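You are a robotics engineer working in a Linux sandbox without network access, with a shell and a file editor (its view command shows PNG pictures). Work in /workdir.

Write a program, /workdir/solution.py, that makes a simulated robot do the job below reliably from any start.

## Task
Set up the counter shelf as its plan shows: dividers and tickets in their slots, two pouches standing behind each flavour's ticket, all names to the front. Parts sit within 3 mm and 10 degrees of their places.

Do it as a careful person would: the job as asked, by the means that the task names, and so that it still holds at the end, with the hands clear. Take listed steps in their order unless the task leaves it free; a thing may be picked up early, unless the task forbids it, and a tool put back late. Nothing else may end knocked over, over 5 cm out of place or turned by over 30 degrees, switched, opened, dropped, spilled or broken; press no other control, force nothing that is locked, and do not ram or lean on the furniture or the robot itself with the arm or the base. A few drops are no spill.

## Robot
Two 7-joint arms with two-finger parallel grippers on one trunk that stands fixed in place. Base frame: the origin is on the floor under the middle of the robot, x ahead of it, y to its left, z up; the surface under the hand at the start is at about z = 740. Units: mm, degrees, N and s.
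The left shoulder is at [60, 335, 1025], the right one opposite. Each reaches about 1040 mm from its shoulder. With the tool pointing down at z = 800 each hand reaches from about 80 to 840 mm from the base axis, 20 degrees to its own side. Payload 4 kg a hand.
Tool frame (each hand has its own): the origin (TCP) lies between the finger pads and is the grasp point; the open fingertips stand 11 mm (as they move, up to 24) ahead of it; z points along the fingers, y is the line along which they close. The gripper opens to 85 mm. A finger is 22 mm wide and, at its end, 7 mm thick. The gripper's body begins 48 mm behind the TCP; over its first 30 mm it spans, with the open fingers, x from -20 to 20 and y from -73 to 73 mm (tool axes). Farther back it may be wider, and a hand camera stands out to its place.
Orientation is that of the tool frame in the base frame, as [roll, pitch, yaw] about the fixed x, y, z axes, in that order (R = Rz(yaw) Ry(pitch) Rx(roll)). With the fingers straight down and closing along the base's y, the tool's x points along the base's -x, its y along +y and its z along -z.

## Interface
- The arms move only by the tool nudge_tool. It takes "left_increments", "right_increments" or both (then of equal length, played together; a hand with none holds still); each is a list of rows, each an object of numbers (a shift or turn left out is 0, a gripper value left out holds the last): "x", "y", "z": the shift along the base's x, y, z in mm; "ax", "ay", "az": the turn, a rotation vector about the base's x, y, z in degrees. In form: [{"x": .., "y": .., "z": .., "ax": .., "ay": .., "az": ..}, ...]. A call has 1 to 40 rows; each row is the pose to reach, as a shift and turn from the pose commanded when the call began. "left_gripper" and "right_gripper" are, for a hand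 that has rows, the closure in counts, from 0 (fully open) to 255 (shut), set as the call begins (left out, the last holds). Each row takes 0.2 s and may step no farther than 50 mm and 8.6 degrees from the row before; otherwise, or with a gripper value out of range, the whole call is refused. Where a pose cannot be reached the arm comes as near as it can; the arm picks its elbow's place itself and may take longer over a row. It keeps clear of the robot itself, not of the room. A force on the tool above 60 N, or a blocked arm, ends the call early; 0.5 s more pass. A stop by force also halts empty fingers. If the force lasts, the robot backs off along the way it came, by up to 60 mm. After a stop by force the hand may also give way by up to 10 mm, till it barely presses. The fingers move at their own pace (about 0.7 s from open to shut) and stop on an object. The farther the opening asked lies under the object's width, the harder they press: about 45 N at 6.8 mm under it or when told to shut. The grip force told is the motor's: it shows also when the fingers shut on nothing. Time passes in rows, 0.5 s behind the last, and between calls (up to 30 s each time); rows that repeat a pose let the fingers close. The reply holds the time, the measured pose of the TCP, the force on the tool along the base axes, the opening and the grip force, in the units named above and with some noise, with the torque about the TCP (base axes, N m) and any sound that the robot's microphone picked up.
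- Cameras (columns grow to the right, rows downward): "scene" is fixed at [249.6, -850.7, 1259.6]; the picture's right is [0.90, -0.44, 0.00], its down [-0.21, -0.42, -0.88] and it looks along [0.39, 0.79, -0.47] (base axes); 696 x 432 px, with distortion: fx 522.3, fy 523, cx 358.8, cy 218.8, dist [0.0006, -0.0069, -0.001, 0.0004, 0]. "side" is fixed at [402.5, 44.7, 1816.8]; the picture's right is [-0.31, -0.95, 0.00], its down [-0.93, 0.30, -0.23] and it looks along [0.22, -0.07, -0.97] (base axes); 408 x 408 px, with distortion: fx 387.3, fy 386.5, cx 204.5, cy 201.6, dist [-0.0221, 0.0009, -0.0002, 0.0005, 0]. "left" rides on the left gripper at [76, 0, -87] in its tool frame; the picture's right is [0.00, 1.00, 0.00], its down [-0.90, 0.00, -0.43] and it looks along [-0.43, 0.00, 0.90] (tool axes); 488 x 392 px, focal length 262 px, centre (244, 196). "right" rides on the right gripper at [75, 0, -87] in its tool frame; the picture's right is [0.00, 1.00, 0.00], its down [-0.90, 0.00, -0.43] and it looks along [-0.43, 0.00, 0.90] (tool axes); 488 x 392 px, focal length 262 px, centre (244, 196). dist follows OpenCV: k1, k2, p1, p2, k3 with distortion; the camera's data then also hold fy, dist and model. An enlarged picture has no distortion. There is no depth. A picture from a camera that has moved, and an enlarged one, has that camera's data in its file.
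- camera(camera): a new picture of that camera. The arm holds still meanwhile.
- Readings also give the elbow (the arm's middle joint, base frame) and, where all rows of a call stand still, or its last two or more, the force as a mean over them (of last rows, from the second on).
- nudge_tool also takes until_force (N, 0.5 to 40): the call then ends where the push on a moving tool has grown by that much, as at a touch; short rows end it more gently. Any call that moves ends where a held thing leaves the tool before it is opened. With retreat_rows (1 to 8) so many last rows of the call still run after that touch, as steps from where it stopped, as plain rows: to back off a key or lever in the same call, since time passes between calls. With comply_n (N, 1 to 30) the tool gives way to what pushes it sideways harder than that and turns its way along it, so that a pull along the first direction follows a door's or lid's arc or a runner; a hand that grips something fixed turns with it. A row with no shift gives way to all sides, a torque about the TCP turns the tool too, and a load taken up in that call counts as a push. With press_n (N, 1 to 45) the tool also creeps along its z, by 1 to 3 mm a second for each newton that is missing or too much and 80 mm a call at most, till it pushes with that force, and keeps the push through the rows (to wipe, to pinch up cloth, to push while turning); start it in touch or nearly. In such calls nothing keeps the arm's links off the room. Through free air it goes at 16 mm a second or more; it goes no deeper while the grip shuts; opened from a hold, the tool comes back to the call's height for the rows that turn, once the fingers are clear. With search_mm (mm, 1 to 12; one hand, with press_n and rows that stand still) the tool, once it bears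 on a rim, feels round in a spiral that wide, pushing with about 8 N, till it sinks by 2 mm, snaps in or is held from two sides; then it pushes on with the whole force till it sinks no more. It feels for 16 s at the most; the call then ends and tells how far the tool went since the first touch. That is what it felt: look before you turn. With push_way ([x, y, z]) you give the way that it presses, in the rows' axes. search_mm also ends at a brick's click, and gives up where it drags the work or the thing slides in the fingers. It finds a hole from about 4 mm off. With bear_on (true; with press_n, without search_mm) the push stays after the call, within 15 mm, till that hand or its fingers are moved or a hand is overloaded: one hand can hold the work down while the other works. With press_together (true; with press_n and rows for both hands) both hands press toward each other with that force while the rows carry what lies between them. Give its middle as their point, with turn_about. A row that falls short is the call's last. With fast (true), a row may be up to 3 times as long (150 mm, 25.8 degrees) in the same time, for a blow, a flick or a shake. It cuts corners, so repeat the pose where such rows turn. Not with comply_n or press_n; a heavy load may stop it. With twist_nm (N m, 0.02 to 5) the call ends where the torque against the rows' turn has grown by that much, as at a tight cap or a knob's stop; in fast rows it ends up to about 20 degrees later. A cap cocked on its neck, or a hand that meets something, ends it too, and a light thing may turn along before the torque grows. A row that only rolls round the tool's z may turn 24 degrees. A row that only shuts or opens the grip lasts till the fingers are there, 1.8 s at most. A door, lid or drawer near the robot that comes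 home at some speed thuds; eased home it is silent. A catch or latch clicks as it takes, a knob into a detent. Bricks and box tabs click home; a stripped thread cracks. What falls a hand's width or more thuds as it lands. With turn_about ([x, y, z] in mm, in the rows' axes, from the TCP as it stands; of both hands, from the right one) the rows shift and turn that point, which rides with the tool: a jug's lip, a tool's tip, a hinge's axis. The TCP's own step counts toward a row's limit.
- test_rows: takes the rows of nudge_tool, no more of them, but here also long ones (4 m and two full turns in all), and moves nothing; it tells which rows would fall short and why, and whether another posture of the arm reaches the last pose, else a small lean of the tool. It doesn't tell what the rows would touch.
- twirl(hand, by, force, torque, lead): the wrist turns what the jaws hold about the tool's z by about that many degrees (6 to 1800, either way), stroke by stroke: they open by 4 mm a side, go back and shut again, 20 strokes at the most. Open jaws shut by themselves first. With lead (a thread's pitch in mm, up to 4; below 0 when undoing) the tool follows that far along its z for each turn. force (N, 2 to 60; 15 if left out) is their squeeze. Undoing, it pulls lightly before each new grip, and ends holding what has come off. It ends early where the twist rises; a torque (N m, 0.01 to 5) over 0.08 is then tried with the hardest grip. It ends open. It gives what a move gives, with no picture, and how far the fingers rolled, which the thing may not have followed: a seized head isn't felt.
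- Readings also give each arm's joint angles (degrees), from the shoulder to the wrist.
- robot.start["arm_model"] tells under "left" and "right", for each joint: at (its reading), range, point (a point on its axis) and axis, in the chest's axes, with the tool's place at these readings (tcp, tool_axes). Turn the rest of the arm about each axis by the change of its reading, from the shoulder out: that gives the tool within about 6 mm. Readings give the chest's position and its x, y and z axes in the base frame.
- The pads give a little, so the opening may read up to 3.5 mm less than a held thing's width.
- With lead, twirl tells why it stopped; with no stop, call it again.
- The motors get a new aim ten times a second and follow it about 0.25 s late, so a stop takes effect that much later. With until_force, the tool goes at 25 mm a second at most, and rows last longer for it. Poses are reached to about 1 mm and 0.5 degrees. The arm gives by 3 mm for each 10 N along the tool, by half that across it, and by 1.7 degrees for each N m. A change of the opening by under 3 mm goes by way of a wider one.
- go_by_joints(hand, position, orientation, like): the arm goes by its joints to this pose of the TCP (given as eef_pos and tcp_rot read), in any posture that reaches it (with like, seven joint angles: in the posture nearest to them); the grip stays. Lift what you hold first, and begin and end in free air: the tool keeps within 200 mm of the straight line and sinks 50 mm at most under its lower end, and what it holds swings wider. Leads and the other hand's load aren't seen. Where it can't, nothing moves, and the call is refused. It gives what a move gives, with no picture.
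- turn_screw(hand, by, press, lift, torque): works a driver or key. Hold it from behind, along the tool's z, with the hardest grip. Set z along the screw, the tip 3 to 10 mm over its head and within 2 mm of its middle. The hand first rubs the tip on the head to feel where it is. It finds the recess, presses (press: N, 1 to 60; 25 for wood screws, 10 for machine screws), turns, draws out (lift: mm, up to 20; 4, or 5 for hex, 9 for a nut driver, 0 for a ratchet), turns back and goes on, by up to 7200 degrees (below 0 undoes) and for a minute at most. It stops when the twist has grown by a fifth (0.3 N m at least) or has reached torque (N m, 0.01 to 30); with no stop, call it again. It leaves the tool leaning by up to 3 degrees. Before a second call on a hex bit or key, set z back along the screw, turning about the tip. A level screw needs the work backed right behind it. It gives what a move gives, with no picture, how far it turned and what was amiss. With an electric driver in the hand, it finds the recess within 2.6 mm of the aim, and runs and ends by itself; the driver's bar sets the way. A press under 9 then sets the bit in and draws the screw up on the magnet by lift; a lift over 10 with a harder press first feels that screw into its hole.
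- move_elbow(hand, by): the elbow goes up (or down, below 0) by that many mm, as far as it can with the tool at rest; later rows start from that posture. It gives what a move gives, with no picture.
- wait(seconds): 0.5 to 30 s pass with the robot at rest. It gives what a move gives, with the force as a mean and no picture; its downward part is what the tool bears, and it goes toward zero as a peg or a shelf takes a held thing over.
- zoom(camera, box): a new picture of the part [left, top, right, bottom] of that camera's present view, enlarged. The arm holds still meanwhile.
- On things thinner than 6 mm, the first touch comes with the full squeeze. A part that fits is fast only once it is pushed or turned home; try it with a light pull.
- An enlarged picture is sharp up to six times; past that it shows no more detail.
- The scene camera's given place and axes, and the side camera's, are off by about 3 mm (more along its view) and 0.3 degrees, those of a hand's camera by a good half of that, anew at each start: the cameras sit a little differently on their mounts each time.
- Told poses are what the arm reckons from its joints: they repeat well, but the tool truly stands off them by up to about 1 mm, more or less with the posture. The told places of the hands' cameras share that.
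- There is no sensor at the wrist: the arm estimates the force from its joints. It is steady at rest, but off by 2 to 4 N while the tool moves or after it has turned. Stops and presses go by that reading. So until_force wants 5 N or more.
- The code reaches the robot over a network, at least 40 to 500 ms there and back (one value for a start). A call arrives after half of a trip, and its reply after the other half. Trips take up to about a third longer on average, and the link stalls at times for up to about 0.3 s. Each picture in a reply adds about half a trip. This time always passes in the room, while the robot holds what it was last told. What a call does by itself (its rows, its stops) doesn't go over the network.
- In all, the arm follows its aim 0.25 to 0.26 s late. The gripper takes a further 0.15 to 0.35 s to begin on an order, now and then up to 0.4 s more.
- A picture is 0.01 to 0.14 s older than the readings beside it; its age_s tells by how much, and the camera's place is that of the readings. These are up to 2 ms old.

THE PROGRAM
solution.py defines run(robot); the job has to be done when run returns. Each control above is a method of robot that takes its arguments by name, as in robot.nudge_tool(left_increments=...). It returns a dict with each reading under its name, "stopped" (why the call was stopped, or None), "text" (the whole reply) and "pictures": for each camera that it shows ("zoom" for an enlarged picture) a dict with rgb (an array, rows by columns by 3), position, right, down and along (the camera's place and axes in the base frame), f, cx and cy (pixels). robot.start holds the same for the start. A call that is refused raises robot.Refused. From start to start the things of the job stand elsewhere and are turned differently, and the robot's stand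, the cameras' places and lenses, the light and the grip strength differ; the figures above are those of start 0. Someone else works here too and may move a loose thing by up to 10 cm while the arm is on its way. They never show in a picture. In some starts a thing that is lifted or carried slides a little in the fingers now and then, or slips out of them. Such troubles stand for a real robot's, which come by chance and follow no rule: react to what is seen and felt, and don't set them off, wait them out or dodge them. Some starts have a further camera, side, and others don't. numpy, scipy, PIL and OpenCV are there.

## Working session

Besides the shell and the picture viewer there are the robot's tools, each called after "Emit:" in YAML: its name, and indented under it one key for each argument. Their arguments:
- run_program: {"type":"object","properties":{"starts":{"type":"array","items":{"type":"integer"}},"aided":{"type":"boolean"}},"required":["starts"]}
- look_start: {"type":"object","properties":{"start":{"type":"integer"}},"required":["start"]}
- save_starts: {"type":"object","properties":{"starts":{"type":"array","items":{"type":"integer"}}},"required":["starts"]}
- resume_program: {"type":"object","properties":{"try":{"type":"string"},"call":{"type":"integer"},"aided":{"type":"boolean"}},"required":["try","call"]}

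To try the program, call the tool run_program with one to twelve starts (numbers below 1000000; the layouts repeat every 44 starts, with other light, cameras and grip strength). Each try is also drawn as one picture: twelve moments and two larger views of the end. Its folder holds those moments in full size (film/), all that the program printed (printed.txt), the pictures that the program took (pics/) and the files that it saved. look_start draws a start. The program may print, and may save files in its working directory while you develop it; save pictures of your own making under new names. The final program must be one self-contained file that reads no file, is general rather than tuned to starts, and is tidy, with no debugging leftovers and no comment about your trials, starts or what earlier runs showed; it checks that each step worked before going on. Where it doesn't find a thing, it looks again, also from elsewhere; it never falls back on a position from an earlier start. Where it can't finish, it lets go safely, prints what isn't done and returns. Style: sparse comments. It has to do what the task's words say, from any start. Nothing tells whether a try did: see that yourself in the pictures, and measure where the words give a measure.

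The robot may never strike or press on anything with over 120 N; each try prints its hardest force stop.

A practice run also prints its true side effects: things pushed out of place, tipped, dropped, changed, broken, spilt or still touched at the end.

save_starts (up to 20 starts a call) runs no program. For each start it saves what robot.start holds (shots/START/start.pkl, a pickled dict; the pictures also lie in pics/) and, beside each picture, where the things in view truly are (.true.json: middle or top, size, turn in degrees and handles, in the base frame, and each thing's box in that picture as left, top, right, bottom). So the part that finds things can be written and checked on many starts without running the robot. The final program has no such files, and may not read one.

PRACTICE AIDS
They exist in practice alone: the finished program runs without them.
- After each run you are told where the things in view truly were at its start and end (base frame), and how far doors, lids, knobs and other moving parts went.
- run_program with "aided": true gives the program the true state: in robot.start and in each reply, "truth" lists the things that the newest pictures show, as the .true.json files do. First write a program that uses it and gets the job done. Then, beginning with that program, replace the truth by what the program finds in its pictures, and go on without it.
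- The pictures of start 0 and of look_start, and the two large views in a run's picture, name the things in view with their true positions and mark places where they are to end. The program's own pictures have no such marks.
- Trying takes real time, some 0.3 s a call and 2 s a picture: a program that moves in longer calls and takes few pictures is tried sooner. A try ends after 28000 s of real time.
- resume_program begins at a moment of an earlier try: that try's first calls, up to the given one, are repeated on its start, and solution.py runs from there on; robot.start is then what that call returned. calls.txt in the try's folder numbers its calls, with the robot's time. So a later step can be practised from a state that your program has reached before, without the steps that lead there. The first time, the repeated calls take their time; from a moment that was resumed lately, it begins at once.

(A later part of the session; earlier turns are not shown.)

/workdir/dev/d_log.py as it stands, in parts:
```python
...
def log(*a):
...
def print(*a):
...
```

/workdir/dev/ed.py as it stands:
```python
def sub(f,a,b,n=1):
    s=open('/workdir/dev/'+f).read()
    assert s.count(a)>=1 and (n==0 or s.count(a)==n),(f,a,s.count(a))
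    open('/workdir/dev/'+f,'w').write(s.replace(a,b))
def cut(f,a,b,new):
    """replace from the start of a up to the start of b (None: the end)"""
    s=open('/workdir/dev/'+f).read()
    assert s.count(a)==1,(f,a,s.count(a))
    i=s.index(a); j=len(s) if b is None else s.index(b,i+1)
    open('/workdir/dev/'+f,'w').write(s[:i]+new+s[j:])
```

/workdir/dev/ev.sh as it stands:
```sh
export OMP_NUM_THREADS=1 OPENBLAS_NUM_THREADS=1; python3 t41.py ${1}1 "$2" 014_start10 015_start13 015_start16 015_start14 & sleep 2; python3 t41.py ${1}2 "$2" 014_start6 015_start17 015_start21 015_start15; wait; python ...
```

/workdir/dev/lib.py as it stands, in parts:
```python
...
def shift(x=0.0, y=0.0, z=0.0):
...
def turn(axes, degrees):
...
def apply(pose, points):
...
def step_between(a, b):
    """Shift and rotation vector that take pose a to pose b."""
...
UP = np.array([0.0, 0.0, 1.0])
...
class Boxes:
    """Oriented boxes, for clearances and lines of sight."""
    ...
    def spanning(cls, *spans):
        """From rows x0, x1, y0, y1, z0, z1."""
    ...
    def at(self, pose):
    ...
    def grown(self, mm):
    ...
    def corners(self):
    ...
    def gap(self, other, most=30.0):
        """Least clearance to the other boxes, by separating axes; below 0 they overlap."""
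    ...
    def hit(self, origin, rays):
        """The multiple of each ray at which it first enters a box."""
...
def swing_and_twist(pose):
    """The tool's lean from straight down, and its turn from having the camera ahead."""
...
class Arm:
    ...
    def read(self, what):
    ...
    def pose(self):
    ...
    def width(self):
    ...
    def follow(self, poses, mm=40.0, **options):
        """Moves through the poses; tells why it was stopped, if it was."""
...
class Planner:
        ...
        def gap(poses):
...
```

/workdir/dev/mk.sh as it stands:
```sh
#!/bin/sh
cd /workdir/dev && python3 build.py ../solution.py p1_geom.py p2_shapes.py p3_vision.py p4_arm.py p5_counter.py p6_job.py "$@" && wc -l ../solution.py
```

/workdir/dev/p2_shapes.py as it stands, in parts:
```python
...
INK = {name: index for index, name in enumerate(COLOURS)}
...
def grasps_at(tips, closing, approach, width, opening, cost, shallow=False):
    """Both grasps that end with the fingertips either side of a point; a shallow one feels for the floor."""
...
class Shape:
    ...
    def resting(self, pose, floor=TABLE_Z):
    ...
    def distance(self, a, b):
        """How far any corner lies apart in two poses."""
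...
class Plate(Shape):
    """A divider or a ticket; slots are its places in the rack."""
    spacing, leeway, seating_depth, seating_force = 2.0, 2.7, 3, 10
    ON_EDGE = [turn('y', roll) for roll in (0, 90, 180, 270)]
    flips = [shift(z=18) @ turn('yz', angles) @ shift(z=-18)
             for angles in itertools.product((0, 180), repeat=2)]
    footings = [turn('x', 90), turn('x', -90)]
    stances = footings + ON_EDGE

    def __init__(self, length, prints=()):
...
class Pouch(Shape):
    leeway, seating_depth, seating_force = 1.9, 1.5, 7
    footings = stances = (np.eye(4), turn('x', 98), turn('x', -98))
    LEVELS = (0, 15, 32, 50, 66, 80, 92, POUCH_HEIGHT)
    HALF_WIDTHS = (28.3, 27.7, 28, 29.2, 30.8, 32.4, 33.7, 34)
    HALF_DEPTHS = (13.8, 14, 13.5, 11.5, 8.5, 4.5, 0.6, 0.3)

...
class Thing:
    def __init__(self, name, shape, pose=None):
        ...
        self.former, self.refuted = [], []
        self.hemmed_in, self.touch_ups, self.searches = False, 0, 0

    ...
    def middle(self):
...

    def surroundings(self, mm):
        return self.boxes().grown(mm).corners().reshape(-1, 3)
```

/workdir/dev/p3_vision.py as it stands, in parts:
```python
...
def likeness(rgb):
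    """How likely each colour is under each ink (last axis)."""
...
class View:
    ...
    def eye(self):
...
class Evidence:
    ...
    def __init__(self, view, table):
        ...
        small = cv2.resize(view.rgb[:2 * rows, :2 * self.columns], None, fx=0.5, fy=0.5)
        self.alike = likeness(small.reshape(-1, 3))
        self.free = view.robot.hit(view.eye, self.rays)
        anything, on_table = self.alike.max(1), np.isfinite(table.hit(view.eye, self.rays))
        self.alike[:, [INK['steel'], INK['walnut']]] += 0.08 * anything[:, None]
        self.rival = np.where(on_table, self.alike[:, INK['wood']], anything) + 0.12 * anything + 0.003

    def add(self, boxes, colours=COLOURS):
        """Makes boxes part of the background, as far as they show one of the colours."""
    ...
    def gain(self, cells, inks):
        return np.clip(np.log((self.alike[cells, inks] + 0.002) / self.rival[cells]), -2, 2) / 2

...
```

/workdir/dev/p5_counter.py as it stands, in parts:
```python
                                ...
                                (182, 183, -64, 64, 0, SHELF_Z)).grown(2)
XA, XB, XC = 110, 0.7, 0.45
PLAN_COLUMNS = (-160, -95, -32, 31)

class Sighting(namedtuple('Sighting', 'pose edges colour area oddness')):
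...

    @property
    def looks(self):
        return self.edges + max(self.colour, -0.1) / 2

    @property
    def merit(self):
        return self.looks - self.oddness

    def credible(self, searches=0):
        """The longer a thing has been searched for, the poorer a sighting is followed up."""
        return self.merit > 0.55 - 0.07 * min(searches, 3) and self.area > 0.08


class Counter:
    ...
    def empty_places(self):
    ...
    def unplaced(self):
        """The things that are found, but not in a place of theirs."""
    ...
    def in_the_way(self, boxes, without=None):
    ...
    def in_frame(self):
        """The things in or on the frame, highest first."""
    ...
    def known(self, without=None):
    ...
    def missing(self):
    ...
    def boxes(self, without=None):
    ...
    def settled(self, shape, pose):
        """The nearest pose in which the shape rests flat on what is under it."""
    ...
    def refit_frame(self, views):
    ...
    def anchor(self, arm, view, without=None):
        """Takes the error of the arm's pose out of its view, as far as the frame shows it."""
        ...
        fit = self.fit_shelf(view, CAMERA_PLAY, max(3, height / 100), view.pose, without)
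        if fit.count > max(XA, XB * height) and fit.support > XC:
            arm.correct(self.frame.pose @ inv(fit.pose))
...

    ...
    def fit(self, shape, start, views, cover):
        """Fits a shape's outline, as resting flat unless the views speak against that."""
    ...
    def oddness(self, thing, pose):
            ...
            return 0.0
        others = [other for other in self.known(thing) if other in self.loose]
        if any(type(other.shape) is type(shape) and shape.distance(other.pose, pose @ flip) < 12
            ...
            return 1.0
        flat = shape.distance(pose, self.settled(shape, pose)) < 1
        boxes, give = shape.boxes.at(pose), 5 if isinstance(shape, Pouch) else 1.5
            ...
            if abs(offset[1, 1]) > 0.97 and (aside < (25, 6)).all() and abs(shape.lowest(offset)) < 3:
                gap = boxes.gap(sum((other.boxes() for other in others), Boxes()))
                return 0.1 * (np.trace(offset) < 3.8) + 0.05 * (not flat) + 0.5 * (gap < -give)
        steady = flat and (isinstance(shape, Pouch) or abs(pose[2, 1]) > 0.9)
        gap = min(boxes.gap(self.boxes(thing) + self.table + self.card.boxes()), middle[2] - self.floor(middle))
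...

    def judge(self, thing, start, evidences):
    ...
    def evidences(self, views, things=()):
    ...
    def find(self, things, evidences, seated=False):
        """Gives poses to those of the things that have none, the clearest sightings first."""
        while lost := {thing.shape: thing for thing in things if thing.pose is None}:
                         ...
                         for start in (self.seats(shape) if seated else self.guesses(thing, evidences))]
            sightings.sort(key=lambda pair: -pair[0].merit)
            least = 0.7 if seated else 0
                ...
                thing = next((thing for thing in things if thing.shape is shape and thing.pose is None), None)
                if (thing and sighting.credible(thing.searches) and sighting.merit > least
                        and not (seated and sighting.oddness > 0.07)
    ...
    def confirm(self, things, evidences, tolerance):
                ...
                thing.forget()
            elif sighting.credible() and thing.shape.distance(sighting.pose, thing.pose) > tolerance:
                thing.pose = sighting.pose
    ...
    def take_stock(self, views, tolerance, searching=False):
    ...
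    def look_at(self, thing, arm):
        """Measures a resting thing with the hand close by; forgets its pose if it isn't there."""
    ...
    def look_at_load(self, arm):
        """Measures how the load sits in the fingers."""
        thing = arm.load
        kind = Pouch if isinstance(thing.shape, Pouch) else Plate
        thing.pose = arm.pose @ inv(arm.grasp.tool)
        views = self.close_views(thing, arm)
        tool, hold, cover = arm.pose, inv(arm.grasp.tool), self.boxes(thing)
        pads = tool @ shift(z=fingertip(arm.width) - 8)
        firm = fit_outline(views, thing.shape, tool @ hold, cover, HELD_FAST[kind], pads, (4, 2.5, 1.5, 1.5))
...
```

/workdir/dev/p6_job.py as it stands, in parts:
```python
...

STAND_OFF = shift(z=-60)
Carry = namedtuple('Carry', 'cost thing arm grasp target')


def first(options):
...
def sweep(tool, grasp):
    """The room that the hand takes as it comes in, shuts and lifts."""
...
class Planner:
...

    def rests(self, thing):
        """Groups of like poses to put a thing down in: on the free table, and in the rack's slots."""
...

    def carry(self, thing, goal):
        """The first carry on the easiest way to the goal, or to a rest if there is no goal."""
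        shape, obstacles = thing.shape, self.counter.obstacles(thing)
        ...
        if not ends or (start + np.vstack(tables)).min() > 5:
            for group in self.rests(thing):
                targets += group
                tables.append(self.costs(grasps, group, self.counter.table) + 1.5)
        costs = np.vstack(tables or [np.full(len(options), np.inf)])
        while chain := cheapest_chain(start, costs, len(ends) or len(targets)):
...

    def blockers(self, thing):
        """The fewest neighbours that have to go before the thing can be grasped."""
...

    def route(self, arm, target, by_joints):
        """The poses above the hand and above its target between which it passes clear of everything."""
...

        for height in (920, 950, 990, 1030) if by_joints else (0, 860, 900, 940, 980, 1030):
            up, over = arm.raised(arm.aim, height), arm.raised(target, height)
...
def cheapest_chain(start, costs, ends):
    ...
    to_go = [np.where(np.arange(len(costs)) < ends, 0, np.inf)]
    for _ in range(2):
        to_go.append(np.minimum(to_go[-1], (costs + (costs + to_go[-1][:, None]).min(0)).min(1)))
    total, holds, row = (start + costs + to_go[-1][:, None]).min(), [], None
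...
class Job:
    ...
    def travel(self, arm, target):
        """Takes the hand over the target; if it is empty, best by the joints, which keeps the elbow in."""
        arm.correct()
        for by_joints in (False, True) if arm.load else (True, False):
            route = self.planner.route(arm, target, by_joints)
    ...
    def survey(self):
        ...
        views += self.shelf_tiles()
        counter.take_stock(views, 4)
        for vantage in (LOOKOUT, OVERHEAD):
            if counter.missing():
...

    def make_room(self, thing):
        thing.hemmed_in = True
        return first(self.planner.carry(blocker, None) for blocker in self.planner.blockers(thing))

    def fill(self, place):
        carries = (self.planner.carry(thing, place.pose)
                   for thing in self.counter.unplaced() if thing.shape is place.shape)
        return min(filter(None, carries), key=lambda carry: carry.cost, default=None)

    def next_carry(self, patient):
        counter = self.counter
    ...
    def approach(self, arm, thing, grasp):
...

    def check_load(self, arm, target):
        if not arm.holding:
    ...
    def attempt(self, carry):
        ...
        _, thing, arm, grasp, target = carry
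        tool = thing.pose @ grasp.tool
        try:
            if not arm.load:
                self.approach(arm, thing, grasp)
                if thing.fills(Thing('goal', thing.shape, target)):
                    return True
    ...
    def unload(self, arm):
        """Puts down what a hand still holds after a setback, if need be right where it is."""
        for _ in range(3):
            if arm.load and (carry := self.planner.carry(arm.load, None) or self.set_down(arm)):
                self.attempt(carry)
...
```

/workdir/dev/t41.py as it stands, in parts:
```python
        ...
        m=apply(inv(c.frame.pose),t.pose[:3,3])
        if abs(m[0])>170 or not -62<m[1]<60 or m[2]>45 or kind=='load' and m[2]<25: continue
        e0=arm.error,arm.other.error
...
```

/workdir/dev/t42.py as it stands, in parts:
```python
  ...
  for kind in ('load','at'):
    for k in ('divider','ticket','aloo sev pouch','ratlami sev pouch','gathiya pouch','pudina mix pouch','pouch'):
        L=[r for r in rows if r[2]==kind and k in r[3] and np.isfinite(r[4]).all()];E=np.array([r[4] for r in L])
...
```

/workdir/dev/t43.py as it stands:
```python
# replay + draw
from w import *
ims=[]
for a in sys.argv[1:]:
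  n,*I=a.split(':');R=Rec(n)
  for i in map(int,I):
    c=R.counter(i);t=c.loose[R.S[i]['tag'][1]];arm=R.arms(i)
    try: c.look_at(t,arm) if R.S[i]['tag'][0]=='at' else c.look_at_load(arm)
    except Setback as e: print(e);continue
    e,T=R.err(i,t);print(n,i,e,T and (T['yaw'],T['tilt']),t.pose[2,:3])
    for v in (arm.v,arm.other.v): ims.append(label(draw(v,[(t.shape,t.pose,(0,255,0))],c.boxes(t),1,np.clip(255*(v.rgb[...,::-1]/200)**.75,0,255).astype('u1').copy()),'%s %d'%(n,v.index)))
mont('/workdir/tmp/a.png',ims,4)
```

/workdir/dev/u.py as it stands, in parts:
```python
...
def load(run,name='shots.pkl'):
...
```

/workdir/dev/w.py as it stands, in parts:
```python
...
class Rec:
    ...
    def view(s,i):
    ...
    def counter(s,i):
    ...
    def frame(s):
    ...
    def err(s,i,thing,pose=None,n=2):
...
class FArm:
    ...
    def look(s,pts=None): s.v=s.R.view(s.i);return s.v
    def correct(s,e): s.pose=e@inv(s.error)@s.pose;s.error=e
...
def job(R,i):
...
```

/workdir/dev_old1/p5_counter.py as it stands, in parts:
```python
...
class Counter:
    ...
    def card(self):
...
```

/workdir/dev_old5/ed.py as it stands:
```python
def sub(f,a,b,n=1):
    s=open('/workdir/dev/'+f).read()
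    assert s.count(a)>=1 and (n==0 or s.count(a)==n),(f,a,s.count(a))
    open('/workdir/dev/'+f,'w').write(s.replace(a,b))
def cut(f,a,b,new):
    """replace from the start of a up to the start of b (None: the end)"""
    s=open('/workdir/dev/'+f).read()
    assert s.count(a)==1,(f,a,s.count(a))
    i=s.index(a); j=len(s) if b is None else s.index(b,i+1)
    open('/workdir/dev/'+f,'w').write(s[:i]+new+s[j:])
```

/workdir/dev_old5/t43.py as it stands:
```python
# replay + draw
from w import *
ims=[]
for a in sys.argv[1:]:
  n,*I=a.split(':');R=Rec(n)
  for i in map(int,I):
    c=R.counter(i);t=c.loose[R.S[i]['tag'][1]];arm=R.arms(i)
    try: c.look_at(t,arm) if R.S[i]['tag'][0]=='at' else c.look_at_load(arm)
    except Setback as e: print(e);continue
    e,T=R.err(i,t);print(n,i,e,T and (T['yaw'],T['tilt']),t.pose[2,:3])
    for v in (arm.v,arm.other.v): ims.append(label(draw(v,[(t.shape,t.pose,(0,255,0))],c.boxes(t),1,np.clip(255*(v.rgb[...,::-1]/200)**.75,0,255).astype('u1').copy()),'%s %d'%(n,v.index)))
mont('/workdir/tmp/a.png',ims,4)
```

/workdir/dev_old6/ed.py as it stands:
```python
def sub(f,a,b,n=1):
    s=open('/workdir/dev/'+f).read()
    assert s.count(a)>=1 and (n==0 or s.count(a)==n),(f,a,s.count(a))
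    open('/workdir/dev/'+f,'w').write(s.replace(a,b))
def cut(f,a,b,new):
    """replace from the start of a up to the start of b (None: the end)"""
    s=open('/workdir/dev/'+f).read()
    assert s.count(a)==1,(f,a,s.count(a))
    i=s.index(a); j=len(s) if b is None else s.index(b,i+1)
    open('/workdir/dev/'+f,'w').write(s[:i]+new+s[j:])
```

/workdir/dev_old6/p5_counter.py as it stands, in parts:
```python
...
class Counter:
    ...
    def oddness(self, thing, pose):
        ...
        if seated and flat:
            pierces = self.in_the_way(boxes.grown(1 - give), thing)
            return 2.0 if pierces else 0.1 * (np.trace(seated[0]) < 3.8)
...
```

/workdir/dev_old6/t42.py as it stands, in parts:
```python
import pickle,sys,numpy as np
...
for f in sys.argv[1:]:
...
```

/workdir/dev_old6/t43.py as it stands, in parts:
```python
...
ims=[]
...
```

```bash
cd /workdir/dev && python3 - <<'E'
from ed import *
cut('p5_counter.py',"        others = [other for other in self.known(thing) if other in self.loose]","        flat = shape.distance(pose, self.settled","")
sub('p5_counter.py',"""                gap = boxes.gap(sum((other.boxes() for other in others), Boxes()))
                return 0.1 * (np.trace(offset) < 3.8) + 0.05 * (not flat) + 0.5 * (gap < -give)
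""","""                pierces = bool(self.in_the_way(boxes.grown(-give), thing))
                return 0.1 * (np.trace(offset) < 3.8) + 0.05 * (not flat) + 0.7 * pierces
""")
sub('p5_counter.py',"boxes.grown(-give), thing","boxes.grown(1 - give), thing")
E
cat > t63.py <<'E'
# accuracy of the last survey
from w import *
import re
A=[]
for n in sys.argv[1:]:
    R=Rec(n);i=int(re.findall(r'SURVEY (\d+)',open('/workdir/runs/%s/log.txt'%n).read())[-1]);c=R.counter(i+1)
    def av(k): a=FArm(R,k);return c.anchor(a,a.look())
    def raw(k): a=FArm(R,k);v=a.look();v.pose=inv(a.error)@v.pose;return v
    c.refit_frame([raw(i),raw(i+1)]);ev=c.evidences([av(k) for k in range(i+2,i+14)],[c.frame]);t0=time.time();out=[]
    for t in c.in_frame():
        if t in c.unplaced(): continue
        s=c.judge(t,t.pose,ev);e=R.err(i,t,s.pose,14)[0];A.append(('pouch' in t.name,*e,s.edges,s.pose[2,2]>.9999,t.shape.distance(s.pose,t.pose)))
        if norm(e)>1.7: out.append((t.name,e.round(1),round(s.edges,2)))
    print(n,step_between(R.frame(),c.frame.pose)[[0,1,5]],round(time.time()-t0),*out)
A=np.array(A,float)
for k in (0,1): print(k,(A[:,0]==k).sum(),A[A[:,0]==k].mean(0)[1:],A[A[:,0]==k].std(0)[1:],A[A[:,0]==k].max(0)[-1])
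E
python3 t63.py 014_start10 015_start13 015_start16 014_start6 015_start17 015_start21; sh ev.sh a pass
```

```text
014_start10 [-0.45 -0.38 -0.07] 1
015_start13 [-1.42 -1.18 -0.21] 4
015_start16 [-0.57 -0.57 -0.2 ] 3
014_start6 [-1.12 -0.94  0.04] 0
015_start17 [-0.89  1.21  0.02] 3
015_start21 [-0.95 -0.05 -0.01] 4
0 27 [ 0.02 -0.09 -0.    0.9   1.    1.17] [0.44 0.34 0.   0.09 0.   0.68] 2.842020179754122
1 33 [ 0.12  0.04 -0.02  0.76  1.    1.35] [0.65 0.56 0.45 0.05 0.   0.81] 3.9719309956305624
== a
load divider 17 [-0.31 -0.12 -0.07] [0.6  0.62 0.55] anch [1. 1.] []
load ticket 34 [0.07 0.09 0.77] [1.03 0.41 1.43] anch [1.   0.97] [('17', 128), ('21', 96), ('21', 122), ('21', 562)]
load aloo se 16 [-0.21 -0.24 -0.41] [0.71 0.64 0.92] anch [0.81 0.81] [('16', 818)]
load ratlami 13 [-0.53  0.33 -0.15] [0.49 0.6  0.52] anch [0.92 0.92] []
load gathiya 11 [ 0.04  0.55 -0.24] [0.33 0.55 0.2 ] anch [0.82 1.  ] []
load pudina  11 [-0.04  1.33 -0.62] [0.6  0.82 1.  ] anch [0.73 0.64] [('21', 344)]
load pouch 51 [-0.2   0.41 -0.35] [0.61 0.87 0.77] anch [0.82 0.84] 
at divider 22 [-0.1  -0.26 -0.01] [0.37 0.61 0.17] anch [1. 1.] []
at ticket 20 [ 0.08 -0.02  0.15] [0.5  0.28 0.6 ] anch [1.   0.95] []
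at aloo se 20 [ 0.37 -0.36  0.25] [0.64 0.56 0.  ] anch [1. 1.] []
at ratlami 15 [-0.53  0.03 -0.75] [0.56 0.5  0.  ] anch [1. 1.] []
at gathiya 13 [ 0.63  0.38 -0.12] [0.67 0.49 0.71] anch [0.92 1.  ] [('16', 350)]
at pudina  13 [0.28 0.12 0.25] [0.55 0.71 0.  ] anch [1.   0.92] []
at pouch 61 [ 0.18 -0.   -0.08] [0.74 0.63 0.53] anch [0.98 0.98] 
```

```bash
cd /workdir/dev && python3 - <<'E'
from ed import *
sub('p6_job.py',"counter.take_stock(views, 4)\n","counter.take_stock(views, 2.5)\n")
import pickle,numpy as np
np.set_printoptions(precision=1,suppress=True)
rows=sum((pickle.load(open('/workdir/tmp/fra%s.pkl'%k,'rb')) for k in '12'),[])
print(*['%s:%d %s %s %d%d;'%(r[0],r[1],r[4],r[5].round(),r[6],r[7]) for r in rows if 'pudina mix pouch' in r[3] and r[2]=='load'],sep='\n')
E
grep -n -A60 "CARRY pudina pouch" ../runs/015_start13/log.txt | grep -v "^[0-9]*-   " | cut -c1-150 | grep -v PLAN | tail -32
```

```text
10:138 [-0.4  1.5  0.2] [135.  29.  34.] 11;
13:212 [ 0.4  1.1 -0.8] [136.  27.  34.] 11;
13:356 [-0.9  0.6  0.2] [135. -22.  34.] 10;
16:712 [-0.2  0.7  1. ] [136.  27.  34.] 11;
16:1016 [ 0.3  1.5 -1.9] [135. -23.  34.] 00;
16:1040 [ 0.5  1.3 -1.7] [135. -23.  34.] 11;
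6:118 [-0.2  1.5 -0.1] [136.  28.  34.] 11;
17:436 [ 0.6  1.5 -2.3] [135.  31.  34.] 11;
17:716 [ 0.3  1.2 -0.8] [135. -17.  34.] 00;
21:344 [ 0.5  3.6 -1. ] [135.  29.  34.] 00;
21:356 [-1.3  0.1  0.3] [136.  29.  34.] 11;
589:CARRY pudina pouch r w64 [0 94 -34] to [-172 -355 52] $8.6
593- AT 340 [388.8 -134 13.7] up [0 -99 -14] ERR [2.8 5 -1.3] y-85 t97/98 e0.69 c0.16 a0.55 o0.1
599-  LOAD 342 [-172.3 -354.5 116.6] ERR [2.7 -1.5 -1.4] y48 t1/1 change [-0.9 0.1 0 0 0.5 0.8] anchor [0 0 0]
602-  LOAD 344 [-171.9 -355.2 72] ERR [3.1 -1.2 -2] y48 t1/1 change [-0.3 0 -0.1 0 0.6 0.3] anchor [0 0 0]
605-  LOAD 346 [-171.3 -354.9 50.7] ERR [3.7 -0.9 -1.3] y48 t1/0 change [0 0 0 0 -0.1 0.1] anchor [0 0 0]
608- AT 348 [-169.5 -353.6 52.3] ERR [4.5 -0.6 0.3] y48 t0/0 e0.56 c0.09 a0.46 o0.1
612-  FRAME 3.7
614:CARRY pudina pouch r w68 [0 0 -100] to [135 -20 66] $1.6
618- AT 352 [-169.7 -355.2 52.3] ERR [4.3 -2.2 0.3] y48 t0/0 e0.51 c0.45 a0.32 o0.1
624-  LOAD 354 [134.4 -20.4 198.9] up [1 -2 100] ERR [-1.6 2.6 -0.1] y-95 t0/2 change [0.6 0.1 0.2 -0.5 -1.4 0.4] anchor [-0.3 1.9 0.1]
627-  LOAD 356 [136.2 -20.1 86.4] ERR [-0.8 1.9 0.4] y-94 t2/0 change [0.5 0.1 0.2 -0.2 -0.2 0] anchor [-1 0.4 0.3]
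630-  LOAD 358 [134.5 -19.9 66.7] ERR [-0.5 2.1 -0.3] y-94 t2/0 change [-0.1 0.1 0.2 -0.2 0.1 0.1] anchor [-1 0.5 0.4]
633- AT 360 [133.7 -21.1 66.2] ERR [-0.3 1.9 0.2] y-88 t0/0 e0.67 c0.21 a0.34 o0.0
637-  FRAME 3.6
644-SURVEY 364-378 t1681 cpu 7 frame moved 0.6 missing []
645-  FINAL divider [1 0 0] 0 0
646-  FINAL divider [0 0 0] 0 0
647-  FINAL divider [1 0 0] 0 0
648-  FINAL aloo ticket [0 0 0] 0 0
649-  FINAL ratlami ticket [1 0 0] -1 0
650-  FINAL gathiya ticket [0 0 0] 0 0
651-  FINAL pudina ticket [0 0 0] -1 0
652-  FINAL aloo pouch [1 1.3 -0.2] -3 0
653-  FINAL ratlami pouch [2 0.3 0.8] 0 0
654-  FINAL gathiya pouch [1 -0.7 -0.2] -2 0
655-  FINAL pudina pouch [-1 -1.7 -0.2] 2 0
656-  FINAL aloo pouch [1 0.8 -0.2] -2 0
657-  FINAL ratlami pouch [1 0.8 0.8] 0 0
658-  FINAL gathiya pouch [1 -1.2 -0.2] 0 0
659-  FINAL pudina pouch [-1 -3.2 -0.2] 2 0
660-VERDICT worst 3.4 1 bad: pudina pouch
661-real 2505 cpu 362 robot 1681 pics 378 carries 23 prints 3 surveys 5
```

```bash
cd /workdir/dev && python3 t43.py 015_start17:436 014_start10:138 015_start21:344 015_start16:1016
```

```text
015_start17 436 [ 0.53  0.62 -2.86] (-94.0, 1) [-0.01 -0.03  1.  ]
014_start10 138 [-0.26  1.33  0.24] (-92.0, 1) [-0.   -0.01  1.  ]
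015_start21 344 [-0.16  2.86 -0.97] (-92.0, 0) [-0.    0.03  1.  ]
015_start16 1016 [-0.01  2.54 -1.9 ] (-92.0, 1) [-0.  0.  1.]
```

View /workdir/tmp/a.png

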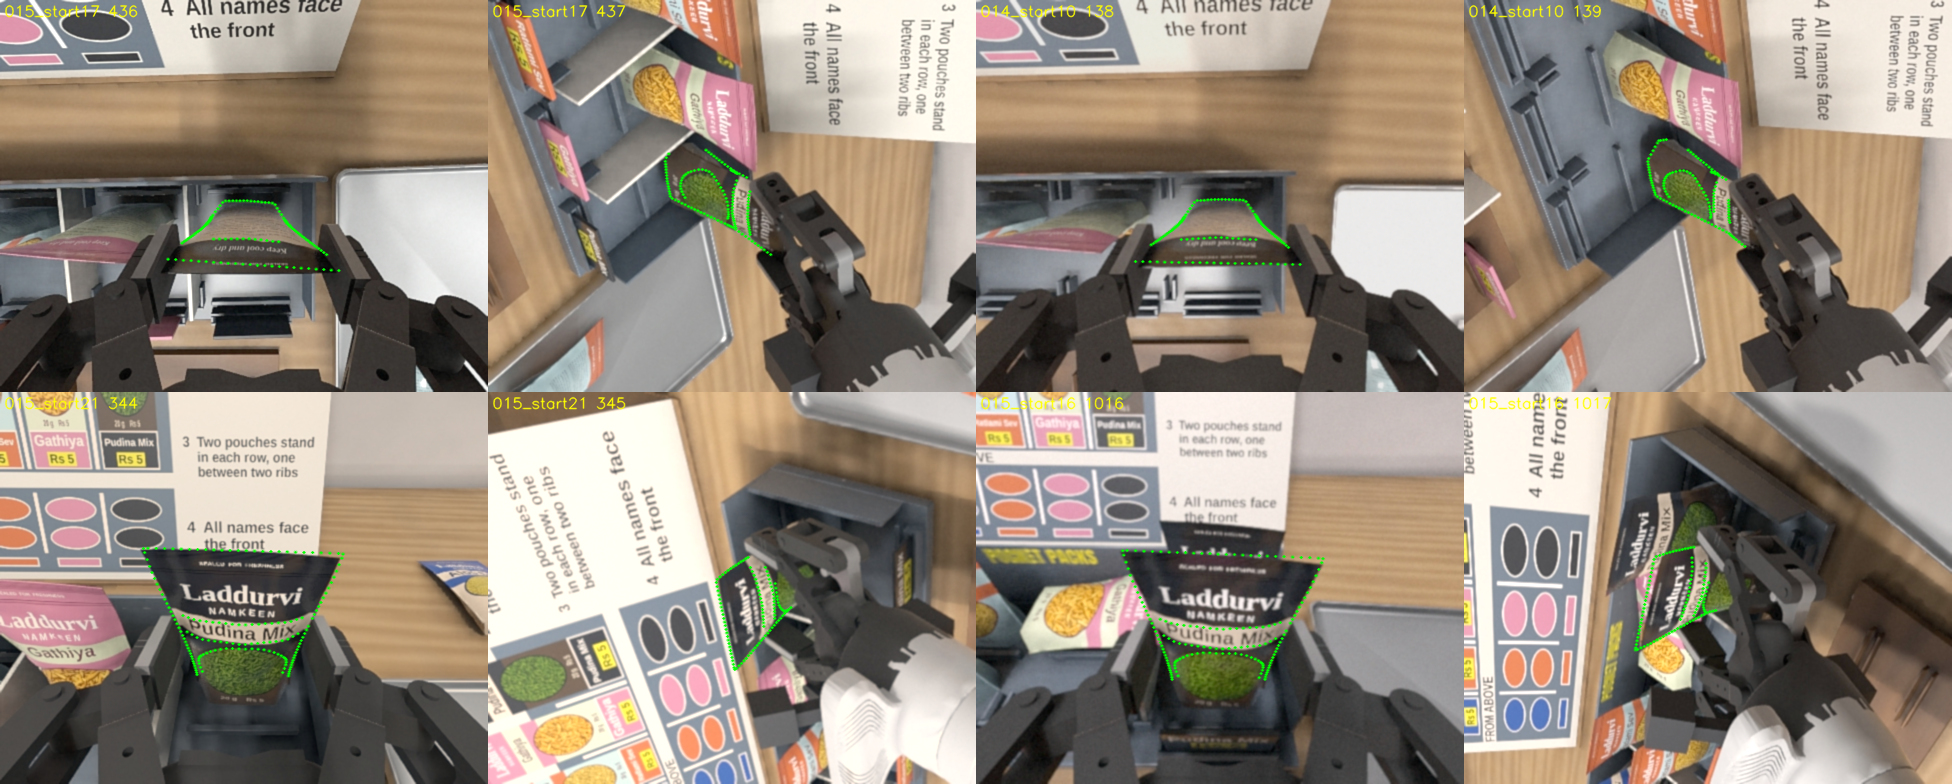

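```bash
cd /workdir/dev && sed -i "s/        if abs(m\[0\])>170 or/        if 'pouch' not in t.name and ONLYP or abs(m[0])>170 or/; s/^rows=\[\]/rows=[];ONLYP=1/" t41.py && sed -i "s/for k in ('divider','ticket',/for k in (/" t42.py && sed -i 's/015_start14/012_start0 012_start2/; s/015_start15/012_start1 012_start3/' ev.sh && sh ev.sh b "lib.XA,lib.XB,lib.XC=60,.3,.35"
```

```text
== b
load aloo se 25 [ 0.04 -0.28 -0.46] [0.74 0.59 0.9 ] anch [0.92 1.  ] [('16', 818)]
load ratlami 18 [-0.39  0.44 -0.11] [0.52 0.51 0.44] anch [1. 1.] []
load gathiya 21 [ 0.34  0.31 -0.15] [0.51 0.35 0.3 ] anch [1. 1.] []
load pudina  17 [ 0.54  1.03 -0.79] [1.07 0.9  1.32] anch [0.88 1.  ] [('16', 1016), ('21', 344)]
load pouch 81 [ 0.13  0.31 -0.37] [0.8  0.77 0.86] anch [0.95 1.  ] 
at aloo se 30 [ 0.29 -0.46  0.25] [0.61 0.52 0.  ] anch [1. 1.] []
at ratlami 20 [-0.37  0.1  -0.75] [0.61 0.51 0.  ] anch [1. 1.] []
at gathiya 27 [0.52 0.32 0.11] [0.41 0.44 0.35] anch [1. 1.] []
at pudina  19 [0.31 0.17 0.18] [0.47 0.71 0.28] anch [1. 1.] []
at pouch 96 [ 0.22 -0.   -0.01] [0.62 0.63 0.44] anch [1. 1.] 
```

```bash
cd /workdir/dev && sh ev.sh a pass
```

```text
== a
load aloo se 25 [ 0.05 -0.29 -0.47] [0.74 0.63 0.9 ] anch [0.84 0.84] [('16', 818)]
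load ratlami 18 [-0.38  0.4  -0.13] [0.51 0.55 0.46] anch [0.94 0.94] []
load gathiya 21 [ 0.34  0.37 -0.2 ] [0.51 0.46 0.25] anch [0.9 1. ] []
load pudina  17 [ 0.38  1.14 -0.53] [0.83 0.74 0.89] anch [0.71 0.76] [('21', 344)]
load pouch 81 [ 0.1   0.33 -0.34] [0.72 0.78 0.71] anch [0.85 0.89] 
at aloo se 30 [ 0.29 -0.46  0.25] [0.61 0.52 0.  ] anch [1. 1.] []
at ratlami 20 [-0.37  0.1  -0.75] [0.61 0.51 0.  ] anch [1. 1.] []
at gathiya 27 [0.59 0.33 0.07] [0.56 0.43 0.53] anch [0.96 1.  ] [('16', 350)]
at pudina  19 [0.65 0.14 0.18] [1.23 0.67 0.28] anch [0.89 0.95] [('0', 534), ('2', 476)]
at pouch 96 [ 0.31 -0.   -0.02] [0.85 0.62 0.49] anch [0.97 0.99] 
```

```bash
cd /workdir/dev && python3 - <<'E'
from ed import *
sub('p5_counter.py',"fit.count > max(XA, XB * height) and fit.support > XC","fit.count > max(60, 0.3 * height) and fit.support > 0.38")
sub('p5_counter.py',"XA, XB, XC = 110, 0.7, 0.45\n","")
# memory
sub('p3_vision.py',"""        self.alike = likeness(small.reshape(-1, 3))
        self.free = view.robot.hit(view.eye, self.rays)
        anything, on_table = self.alike.max(1), np.isfinite(table.hit(view.eye, self.rays))
        self.alike[:, [INK['steel'], INK['walnut']]] += 0.08 * anything[:, None]
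        self.rival = np.where(on_table, self.alike[:, INK['wood']], anything) + 0.12 * anything + 0.003
""","""        alike = likeness(small.reshape(-1, 3))
        self.free = view.robot.hit(view.eye, self.rays)
        anything, on_table = alike.max(1), np.isfinite(table.hit(view.eye, self.rays))
        alike[:, [INK['steel'], INK['walnut']]] += 0.08 * anything[:, None]
        self.rival = np.where(on_table, alike[:, INK['wood']], anything) + 0.12 * anything + 0.003
        self.alike = alike.astype(np.float16)
""")
sub('p3_vision.py',"return np.clip(np.log((self.alike[cells, inks] + 0.002) / self.rival[cells]), -2, 2) / 2",
"""alike = self.alike[cells, inks].astype(np.float32)
        return np.clip(np.log((alike + 0.002) / self.rival[cells]), -2, 2) / 2""")
# ghosts
sub('p5_counter.py',"""    def credible(self, searches=0):
        \"\"\"The longer a thing has been searched for, the poorer a sighting is followed up.\"\"\"
        return self.merit > 0.55 - 0.07 * min(searches, 3) and self.area > 0.08
""","""    @property
    def credible(self):
        return self.merit > 0.55 and self.area > 0.08

    @property
    def promise(self):
        \"\"\"The merit in a search, where a sliver may fit by chance.\"\"\"
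        return self.merit - np.interp(self.area, (0, 0.1, 0.5), (1, 0.3, 0))
""")
sub('p5_counter.py',"sightings.sort(key=lambda pair: -pair[0].merit)","sightings.sort(key=lambda pair: -pair[0].promise)")
sub('p5_counter.py',"(thing and sighting.credible(thing.searches) and sighting.merit > least","(thing and sighting.promise > max(least, 0.55 - 0.07 * min(thing.searches, 3))")
sub('p5_counter.py',"credible()","credible",0)
sub('p5_counter.py','the clearest sightings first."""','the clearest first, and poorer ones in later searches."""')
# rests
sub('p2_shapes.py',"""    footings = [turn('x', 90), turn('x', -90)]
    stances = footings + ON_EDGE
""","""    stances = [turn('x', 90), turn('x', -90), *ON_EDGE]
    footings = [(stances[0], 1.5), (stances[1], 1.5), (ON_EDGE[0], 4), (ON_EDGE[2], 4)]
""")
sub('p2_shapes.py',"""    footings = stances = (np.eye(4), turn('x', 98), turn('x', -98))
""","""    stances = (np.eye(4), turn('x', 98), turn('x', -98))
    footings = [(stance, 1.5) for stance in stances]
""")
sub('p2_shapes.py',"self.hemmed_in, self.touch_ups, self.searches = False, 0, 0","self.hemmed_in, self.touch_ups, self.searches, self.drags = False, 0, 0, 0")
sub('p2_shapes.py',"    leeway, seating_depth, seating_force = 1.9, 1.5, 7\n","    leeway, seating_depth, seating_force = 1.9, 1.5, 7\n    press_points = ((0, 0, 38), (0, 0, 22), (0, 0, 55))\n")
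sub('p2_shapes.py',"2.0, 2.7, 3, 10\n","2.0, 2.7, 3, 10\n    press_points = ((0, 0, 18), (-18, 0, 18), (18, 0, 18))\n")
cut('p6_job.py',"    def rests(self","    def carry(self",'''    def free_spots(self, thing):
        counter = self.counter
        boxes = sum((lost.shape.boxes.at(pose) for lost in counter.missing() for pose in lost.former),
                    counter.boxes(thing))
        room = Boxes.spanning((-60, 60, -60, 60, 0, 110))
        spots = [counter.front @ shift(x, y) for x in (-260, -170, -80, 80, 170, 260) for y in (118, 178)]
        return [spot for spot in spots if room.at(spot).gap(boxes) > 0]

    def rests(self, shape, without):
        """Groups of like poses to put a thing down in, on the table or in the rack, each with its cost."""
        counter, centred, spots = self.counter, shift(*-shape.middle), self.free_spots(without)
        groups = [([shape.resting(spot @ turn('z', yaw) @ footing @ centred)
                    for spot in spots for yaw in range(0, 360, 20)], cost) for footing, cost in shape.footings]
        if counter.rack.pose is not None:
            slots = [counter.rack.pose @ slot for slot in shape.slots]
            slots = [slot for slot in slots if not counter.in_the_way(shape.boxes.at(slot).grown(4), without)]
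            groups += [([shape.resting(slot @ turn('z', yaw) @ edge @ centred, slot[2, 3])
                         for slot in slots for yaw in (0, 180)], 1.5) for edge in Plate.ON_EDGE]
        return [(poses, cost) for poses, cost in groups if poses]

''')
sub('p6_job.py',"""            for group in self.rests(thing):
                targets += group
                tables.append(self.costs(grasps, group, self.counter.table) + 1.5)
""","""            for poses, cost in self.rests(shape, thing if ends or holder else None):
                targets += poses
                tables.append(self.costs(grasps, poses, self.counter.table) + cost)
""")
sub('p6_job.py',"or to a rest if there is no goal","or to a rest elsewhere if there is no goal")
sub('p6_job.py',"    for _ in range(2):\n        to_go","    for _ in range(3):\n        to_go")
cut('p6_job.py',"    def blockers(","    def route(",'''    def drag(self, thing):
        """A short drag under the shut fingertips to where the thing is easier to grasp."""
        counter, shape, presses = self.counter, thing.shape, thing.presses()
        obstacles, pivot = counter.obstacles(thing), shift(*apply(thing.pose, shape.press_points[0]))
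        start = self.costs(presses, [thing.pose], obstacles)[0]
        if thing.drags >= MOST_DRAGS or not np.isfinite(start).any():
            return None

        def overlap(move):
            return -min(thing.boxes().at(shift(z=9) @ move).gap(obstacles), 0)

        drags, options = [], list(itertools.product(self.rig.arms, presses))
        for mm, way, yaw in itertools.product((20, 40), range(0, 360, 45), (0, -40, 40)):
            move = shift(*mm * turn('z', way)[:3, 0]) @ pivot @ turn('z', yaw) @ inv(pivot)
            target, jam = move @ thing.pose, overlap(move) - overlap(np.eye(4))
            if jam < 6 and shape.boxes.at(target).corners()[..., 0].min() > counter.front[0, 3] + 30:
                totals = start + self.costs(presses, [target], obstacles)[0]
                ease = np.exp(-self.costs(shape.grasps, [target], obstacles) / 3).sum()
                cost = totals.min() - 3 * np.log(ease + 1e-3) + max(jam, 0) / 2 + mm / 30 + abs(yaw) / 20
                drags.append(Carry(cost, thing, *options[totals.argmin()], target))
        return min((drag for drag in drags if np.isfinite(drag.cost)), key=lambda drag: drag.cost, default=None)

    def blockers(self, thing):
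        """The fewest neighbours that have to go before the thing can be grasped, or else dragged."""
        counter = self.counter
        fixed = sum((fixture.boxes() for fixture in counter.known() if fixture.shape.hollow), counter.table)
        for grasps in (thing.shape.grasps, thing.presses()):
            costs = self.costs(grasps, [thing.pose], fixed + counter.card.boxes()).reshape(2, -1).min(0)
            groups = [counter.in_the_way(sweep(thing.pose @ grasps[k].tool, grasps[k]).grown(0.3), thing)
                      for k in np.argsort(costs) if np.isfinite(costs[k])]
            if any(groups):
                return min(filter(None, groups), key=len)
        return []

''')
sub('p2_shapes.py',"    def surroundings(",'''    def presses(self):
        """Ways to set the shut fingertips on its top, as grasps of no width."""
        back, found = inv(self.pose), []
        for point in apply(shift(z=200) @ self.pose, self.shape.press_points):
            top = apply(back, point - UP * self.boxes().hit(point, -UP[None]))
            for yaw in range(0, 180, 45):
                found += grasps_at(top, (back @ turn('z', yaw))[:3, 1], -back[:3, 2], 0, 0, 2 * (len(found) > 7))
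        return found

    def surroundings(''')
sub('p6_job.py',"STAND_OFF = shift(z=-60)\n","STAND_OFF = shift(z=-60)\nMOST_DRAGS = 6\n")
sub('p6_job.py',"(920, 950, 990, 1030) if by_joints","(890 if arm.load else 920, 950, 990, 1030) if by_joints")
sub('p6_job.py',"""if it is empty, best by the joints, which keeps the elbow in.\"\"\"
        arm.correct()
        for by_joints in (False, True) if arm.load else (True, False):""","""if it is empty or turns far, by the joints, which keeps the elbow in.\"\"\"
        arm.correct()
        twist = abs(swing_and_twist(target)[1] - swing_and_twist(arm.aim)[1])
        for by_joints in (False, True) if arm.load and twist < 65 else (True, False):""")
cut('p6_job.py',"    def make_room(","    def fill(",'''    def make_room(self, thing):
        """A drag that frees a thing, or a carry that takes away a neighbour."""
        drag = self.planner.drag(thing)
        if drag and drag.cost < 20 and thing.drags < 2:
            return drag
        carry = first(self.planner.carry(blocker, None) for blocker in self.planner.blockers(thing))
        thing.hemmed_in = bool(carry)
        return carry or drag

''')
sub('p6_job.py',"""        thing = arm.load
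        spots = sum(self.planner.rests(thing)[:1], [])
        spot = min(spots, key=lambda spot: norm(spot[:3, 3] - arm.pose[:3, 3]))
        target = thing.shape.resting(shift(*apply(spot, thing.shape.middle) - thing.middle()) @ thing.pose)
        return Carry(0, thing, arm, arm.grasp, target)
""","""        \"\"\"A carry that puts the load on the nearest free spot, turned as it is.\"\"\"
        thing = arm.load
        ways = sorted((spot[:3, 3] - thing.middle() for spot in self.planner.free_spots(thing)), key=norm)
        return first(Carry(0, thing, arm, arm.grasp, thing.shape.resting(shift(*way) @ thing.pose)) for way in ways)
""")
sub('p6_job.py',"    def check_load(",'''    def drag(self, arm, thing, grasp, move):
        thing.drags += 1
        tool = thing.pose @ grasp.tool
        self.planner.failures.append((arm, move @ tool))
        if arm.follow([tool @ shift(z=12)], mm=3, until_force=6):
            arm.follow([move @ arm.aim], mm=3, press_n=7)
        arm.follow([arm.aim @ STAND_OFF], mm=12)
        thing.former, thing.pose = [thing.pose], move @ thing.pose
        self.counter.look_at(thing, arm)

    def check_load(''')
sub('p6_job.py',"""        tool = thing.pose @ grasp.tool
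        try:
            if not arm.load:
                self.approach(arm, thing, grasp)
""","""        tool, move = thing.pose @ grasp.tool, target @ inv(thing.pose)
        try:
            if not arm.load:
                self.approach(arm, thing, grasp)
                if not grasp.width:
                    self.drag(arm, thing, grasp, move)
                    return False
""")
E
cat > t64.py <<'E'
# planner coverage: RUN index kind count
from w import *
R=Rec(sys.argv[1]);i=int(sys.argv[2]);rng=np.random.default_rng(int(sys.argv[5]));ok=0;costs=[];t0=time.time()
for k in range(int(sys.argv[4])):
    J=job(R,i);c=J.counter;t=[t for t in c.unplaced() if sys.argv[3] in t.name][0];sh=t.shape;t.drags=0
    while 1:
        p=c.frame.pose@shift(rng.uniform(-330,330),rng.uniform(-330,100))@turn('z',rng.uniform(0,360))@sh.stances[rng.integers(2)+(sys.argv[3]=='pouch')]@shift(*-sh.middle)
        p=c.settled(sh,p)
        for _ in range(5):
            if sh.boxes.at(p).gap(c.obstacles(t))<-(4 if sys.argv[3]=='pouch' else .1): p=shift(z=2)@p
        if sh.boxes.at(p).gap(c.obstacles(t))>-(4 if sys.argv[3]=='pouch' else .1): break
    t.pose=p;goal=[q for q in c.empty_places() if q.shape is sh][0]
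    cr=J.planner.carry(t,goal.pose)
    if cr: ok+=1;costs.append(cr.cost)
    else:
        m=J.make_room(t)
        print(apply(inv(c.frame.pose),t.middle()).round(),round(np.degrees(np.arctan2(*(inv(c.frame.pose)@p)[1::-1,0]))),'rest',bool(J.planner.carry(t,None)),m and (m.thing.name[:12],m.grasp.width,round(m.cost)))
print(sys.argv[1:],ok,np.percentile(costs,(10,50,90)),round(time.time()-t0))
E
export OMP_NUM_THREADS=1 OPENBLAS_NUM_THREADS=1; (python3 t64.py 015_start17 42 divider 25 0; python3 t64.py 015_start17 100 ticket 25 0;python3 t64.py 015_start17 160 pouch 25 0)>../tmp/o1 2>&1 & sleep 3; (python3 t64.py 015_start13 42 divider 25 1; python3 t64.py 015_start13 82 ticket 25 1;python3 t64.py 015_start13 140 pouch 25 1) >../tmp/o2 2>&1; wait; cat ../tmp/o1 ../tmp/o2
```

```text
[-77.  99.   2.] -7 rest False None
[220.   8.  11.] 86 rest False ('gathiya pouc', np.float64(68.0), 2)
[327.  78.  11.] 166 rest False None
[-271.   92.   12.] -154 rest False ('pudina mix p', np.float64(68.0), 2)
['015_start17', '42', 'divider', '25', '0'] 21 [20.58 25.12 31.85] 50
[-328.   39.   12.] 12 rest False ('pudina mix p', np.float64(68.0), 2)
[-77.  99.   2.] -7 rest False None
[220.   8.  11.] 86 rest False ('gathiya pouc', np.float64(68.0), 2)
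[-33.  12.  24.] 83 rest False ('divider', 3, 3)
[327.  78.  11.] 166 rest False ('gathiya pouc', np.float64(68.0), 2)
[-56. -14.  24.] -104 rest False None
[ 309. -324.    1.] -49 rest True ('ratlami sev ', 0, -1)
['015_start17', '100', 'ticket', '25', '0'] 18 [11.42 14.23 15.51] 68
[-271.   92.   20.] -154 rest False ('ratlami sev ', np.float64(68.0), 2)
['015_start17', '160', 'pouch', '25', '0'] 24 [ 2.97  7.41 10.64] 26
[-60. -94.  10.] 10 rest False ('divider', 0, 4)
[-224.   87.    1.] -174 rest False ('divider', 0, -1)
['015_start13', '42', 'divider', '25', '1'] 23 [24.06 32.04 33.46] 55
[-196. -217.    5.] -90 rest False None
[-224.   87.    1.] -174 rest True ('ratlami sev ', 0, -2)
[234.  40.  12.] -44 rest True ('ratlami sev ', 0, -2)
[242. -58.  12.] -68 rest True ('gathiya pouc', np.float64(68.0), 2)
[-258. -243.    1.] 102 rest True ('ratlami sev ', 0, 3)
[-197.   95.    1.] -87 rest False ('ratlami sev ', 0, 6)
[  93. -166.   18.] 137 rest True ('ratlami sev ', 0, -7)
['015_start13', '82', 'ticket', '25', '1'] 18 [ 5.68 13.44 16.13] 91
[148. -97.  26.] 100 rest False ('aloo sev pou', 0, -9)
[-224.   87.   18.] -174 rest False ('aloo sev pou', 0, 2)
['015_start13', '140', 'pouch', '25', '1'] 23 [ 4.31  7.5  10.89] 28
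```

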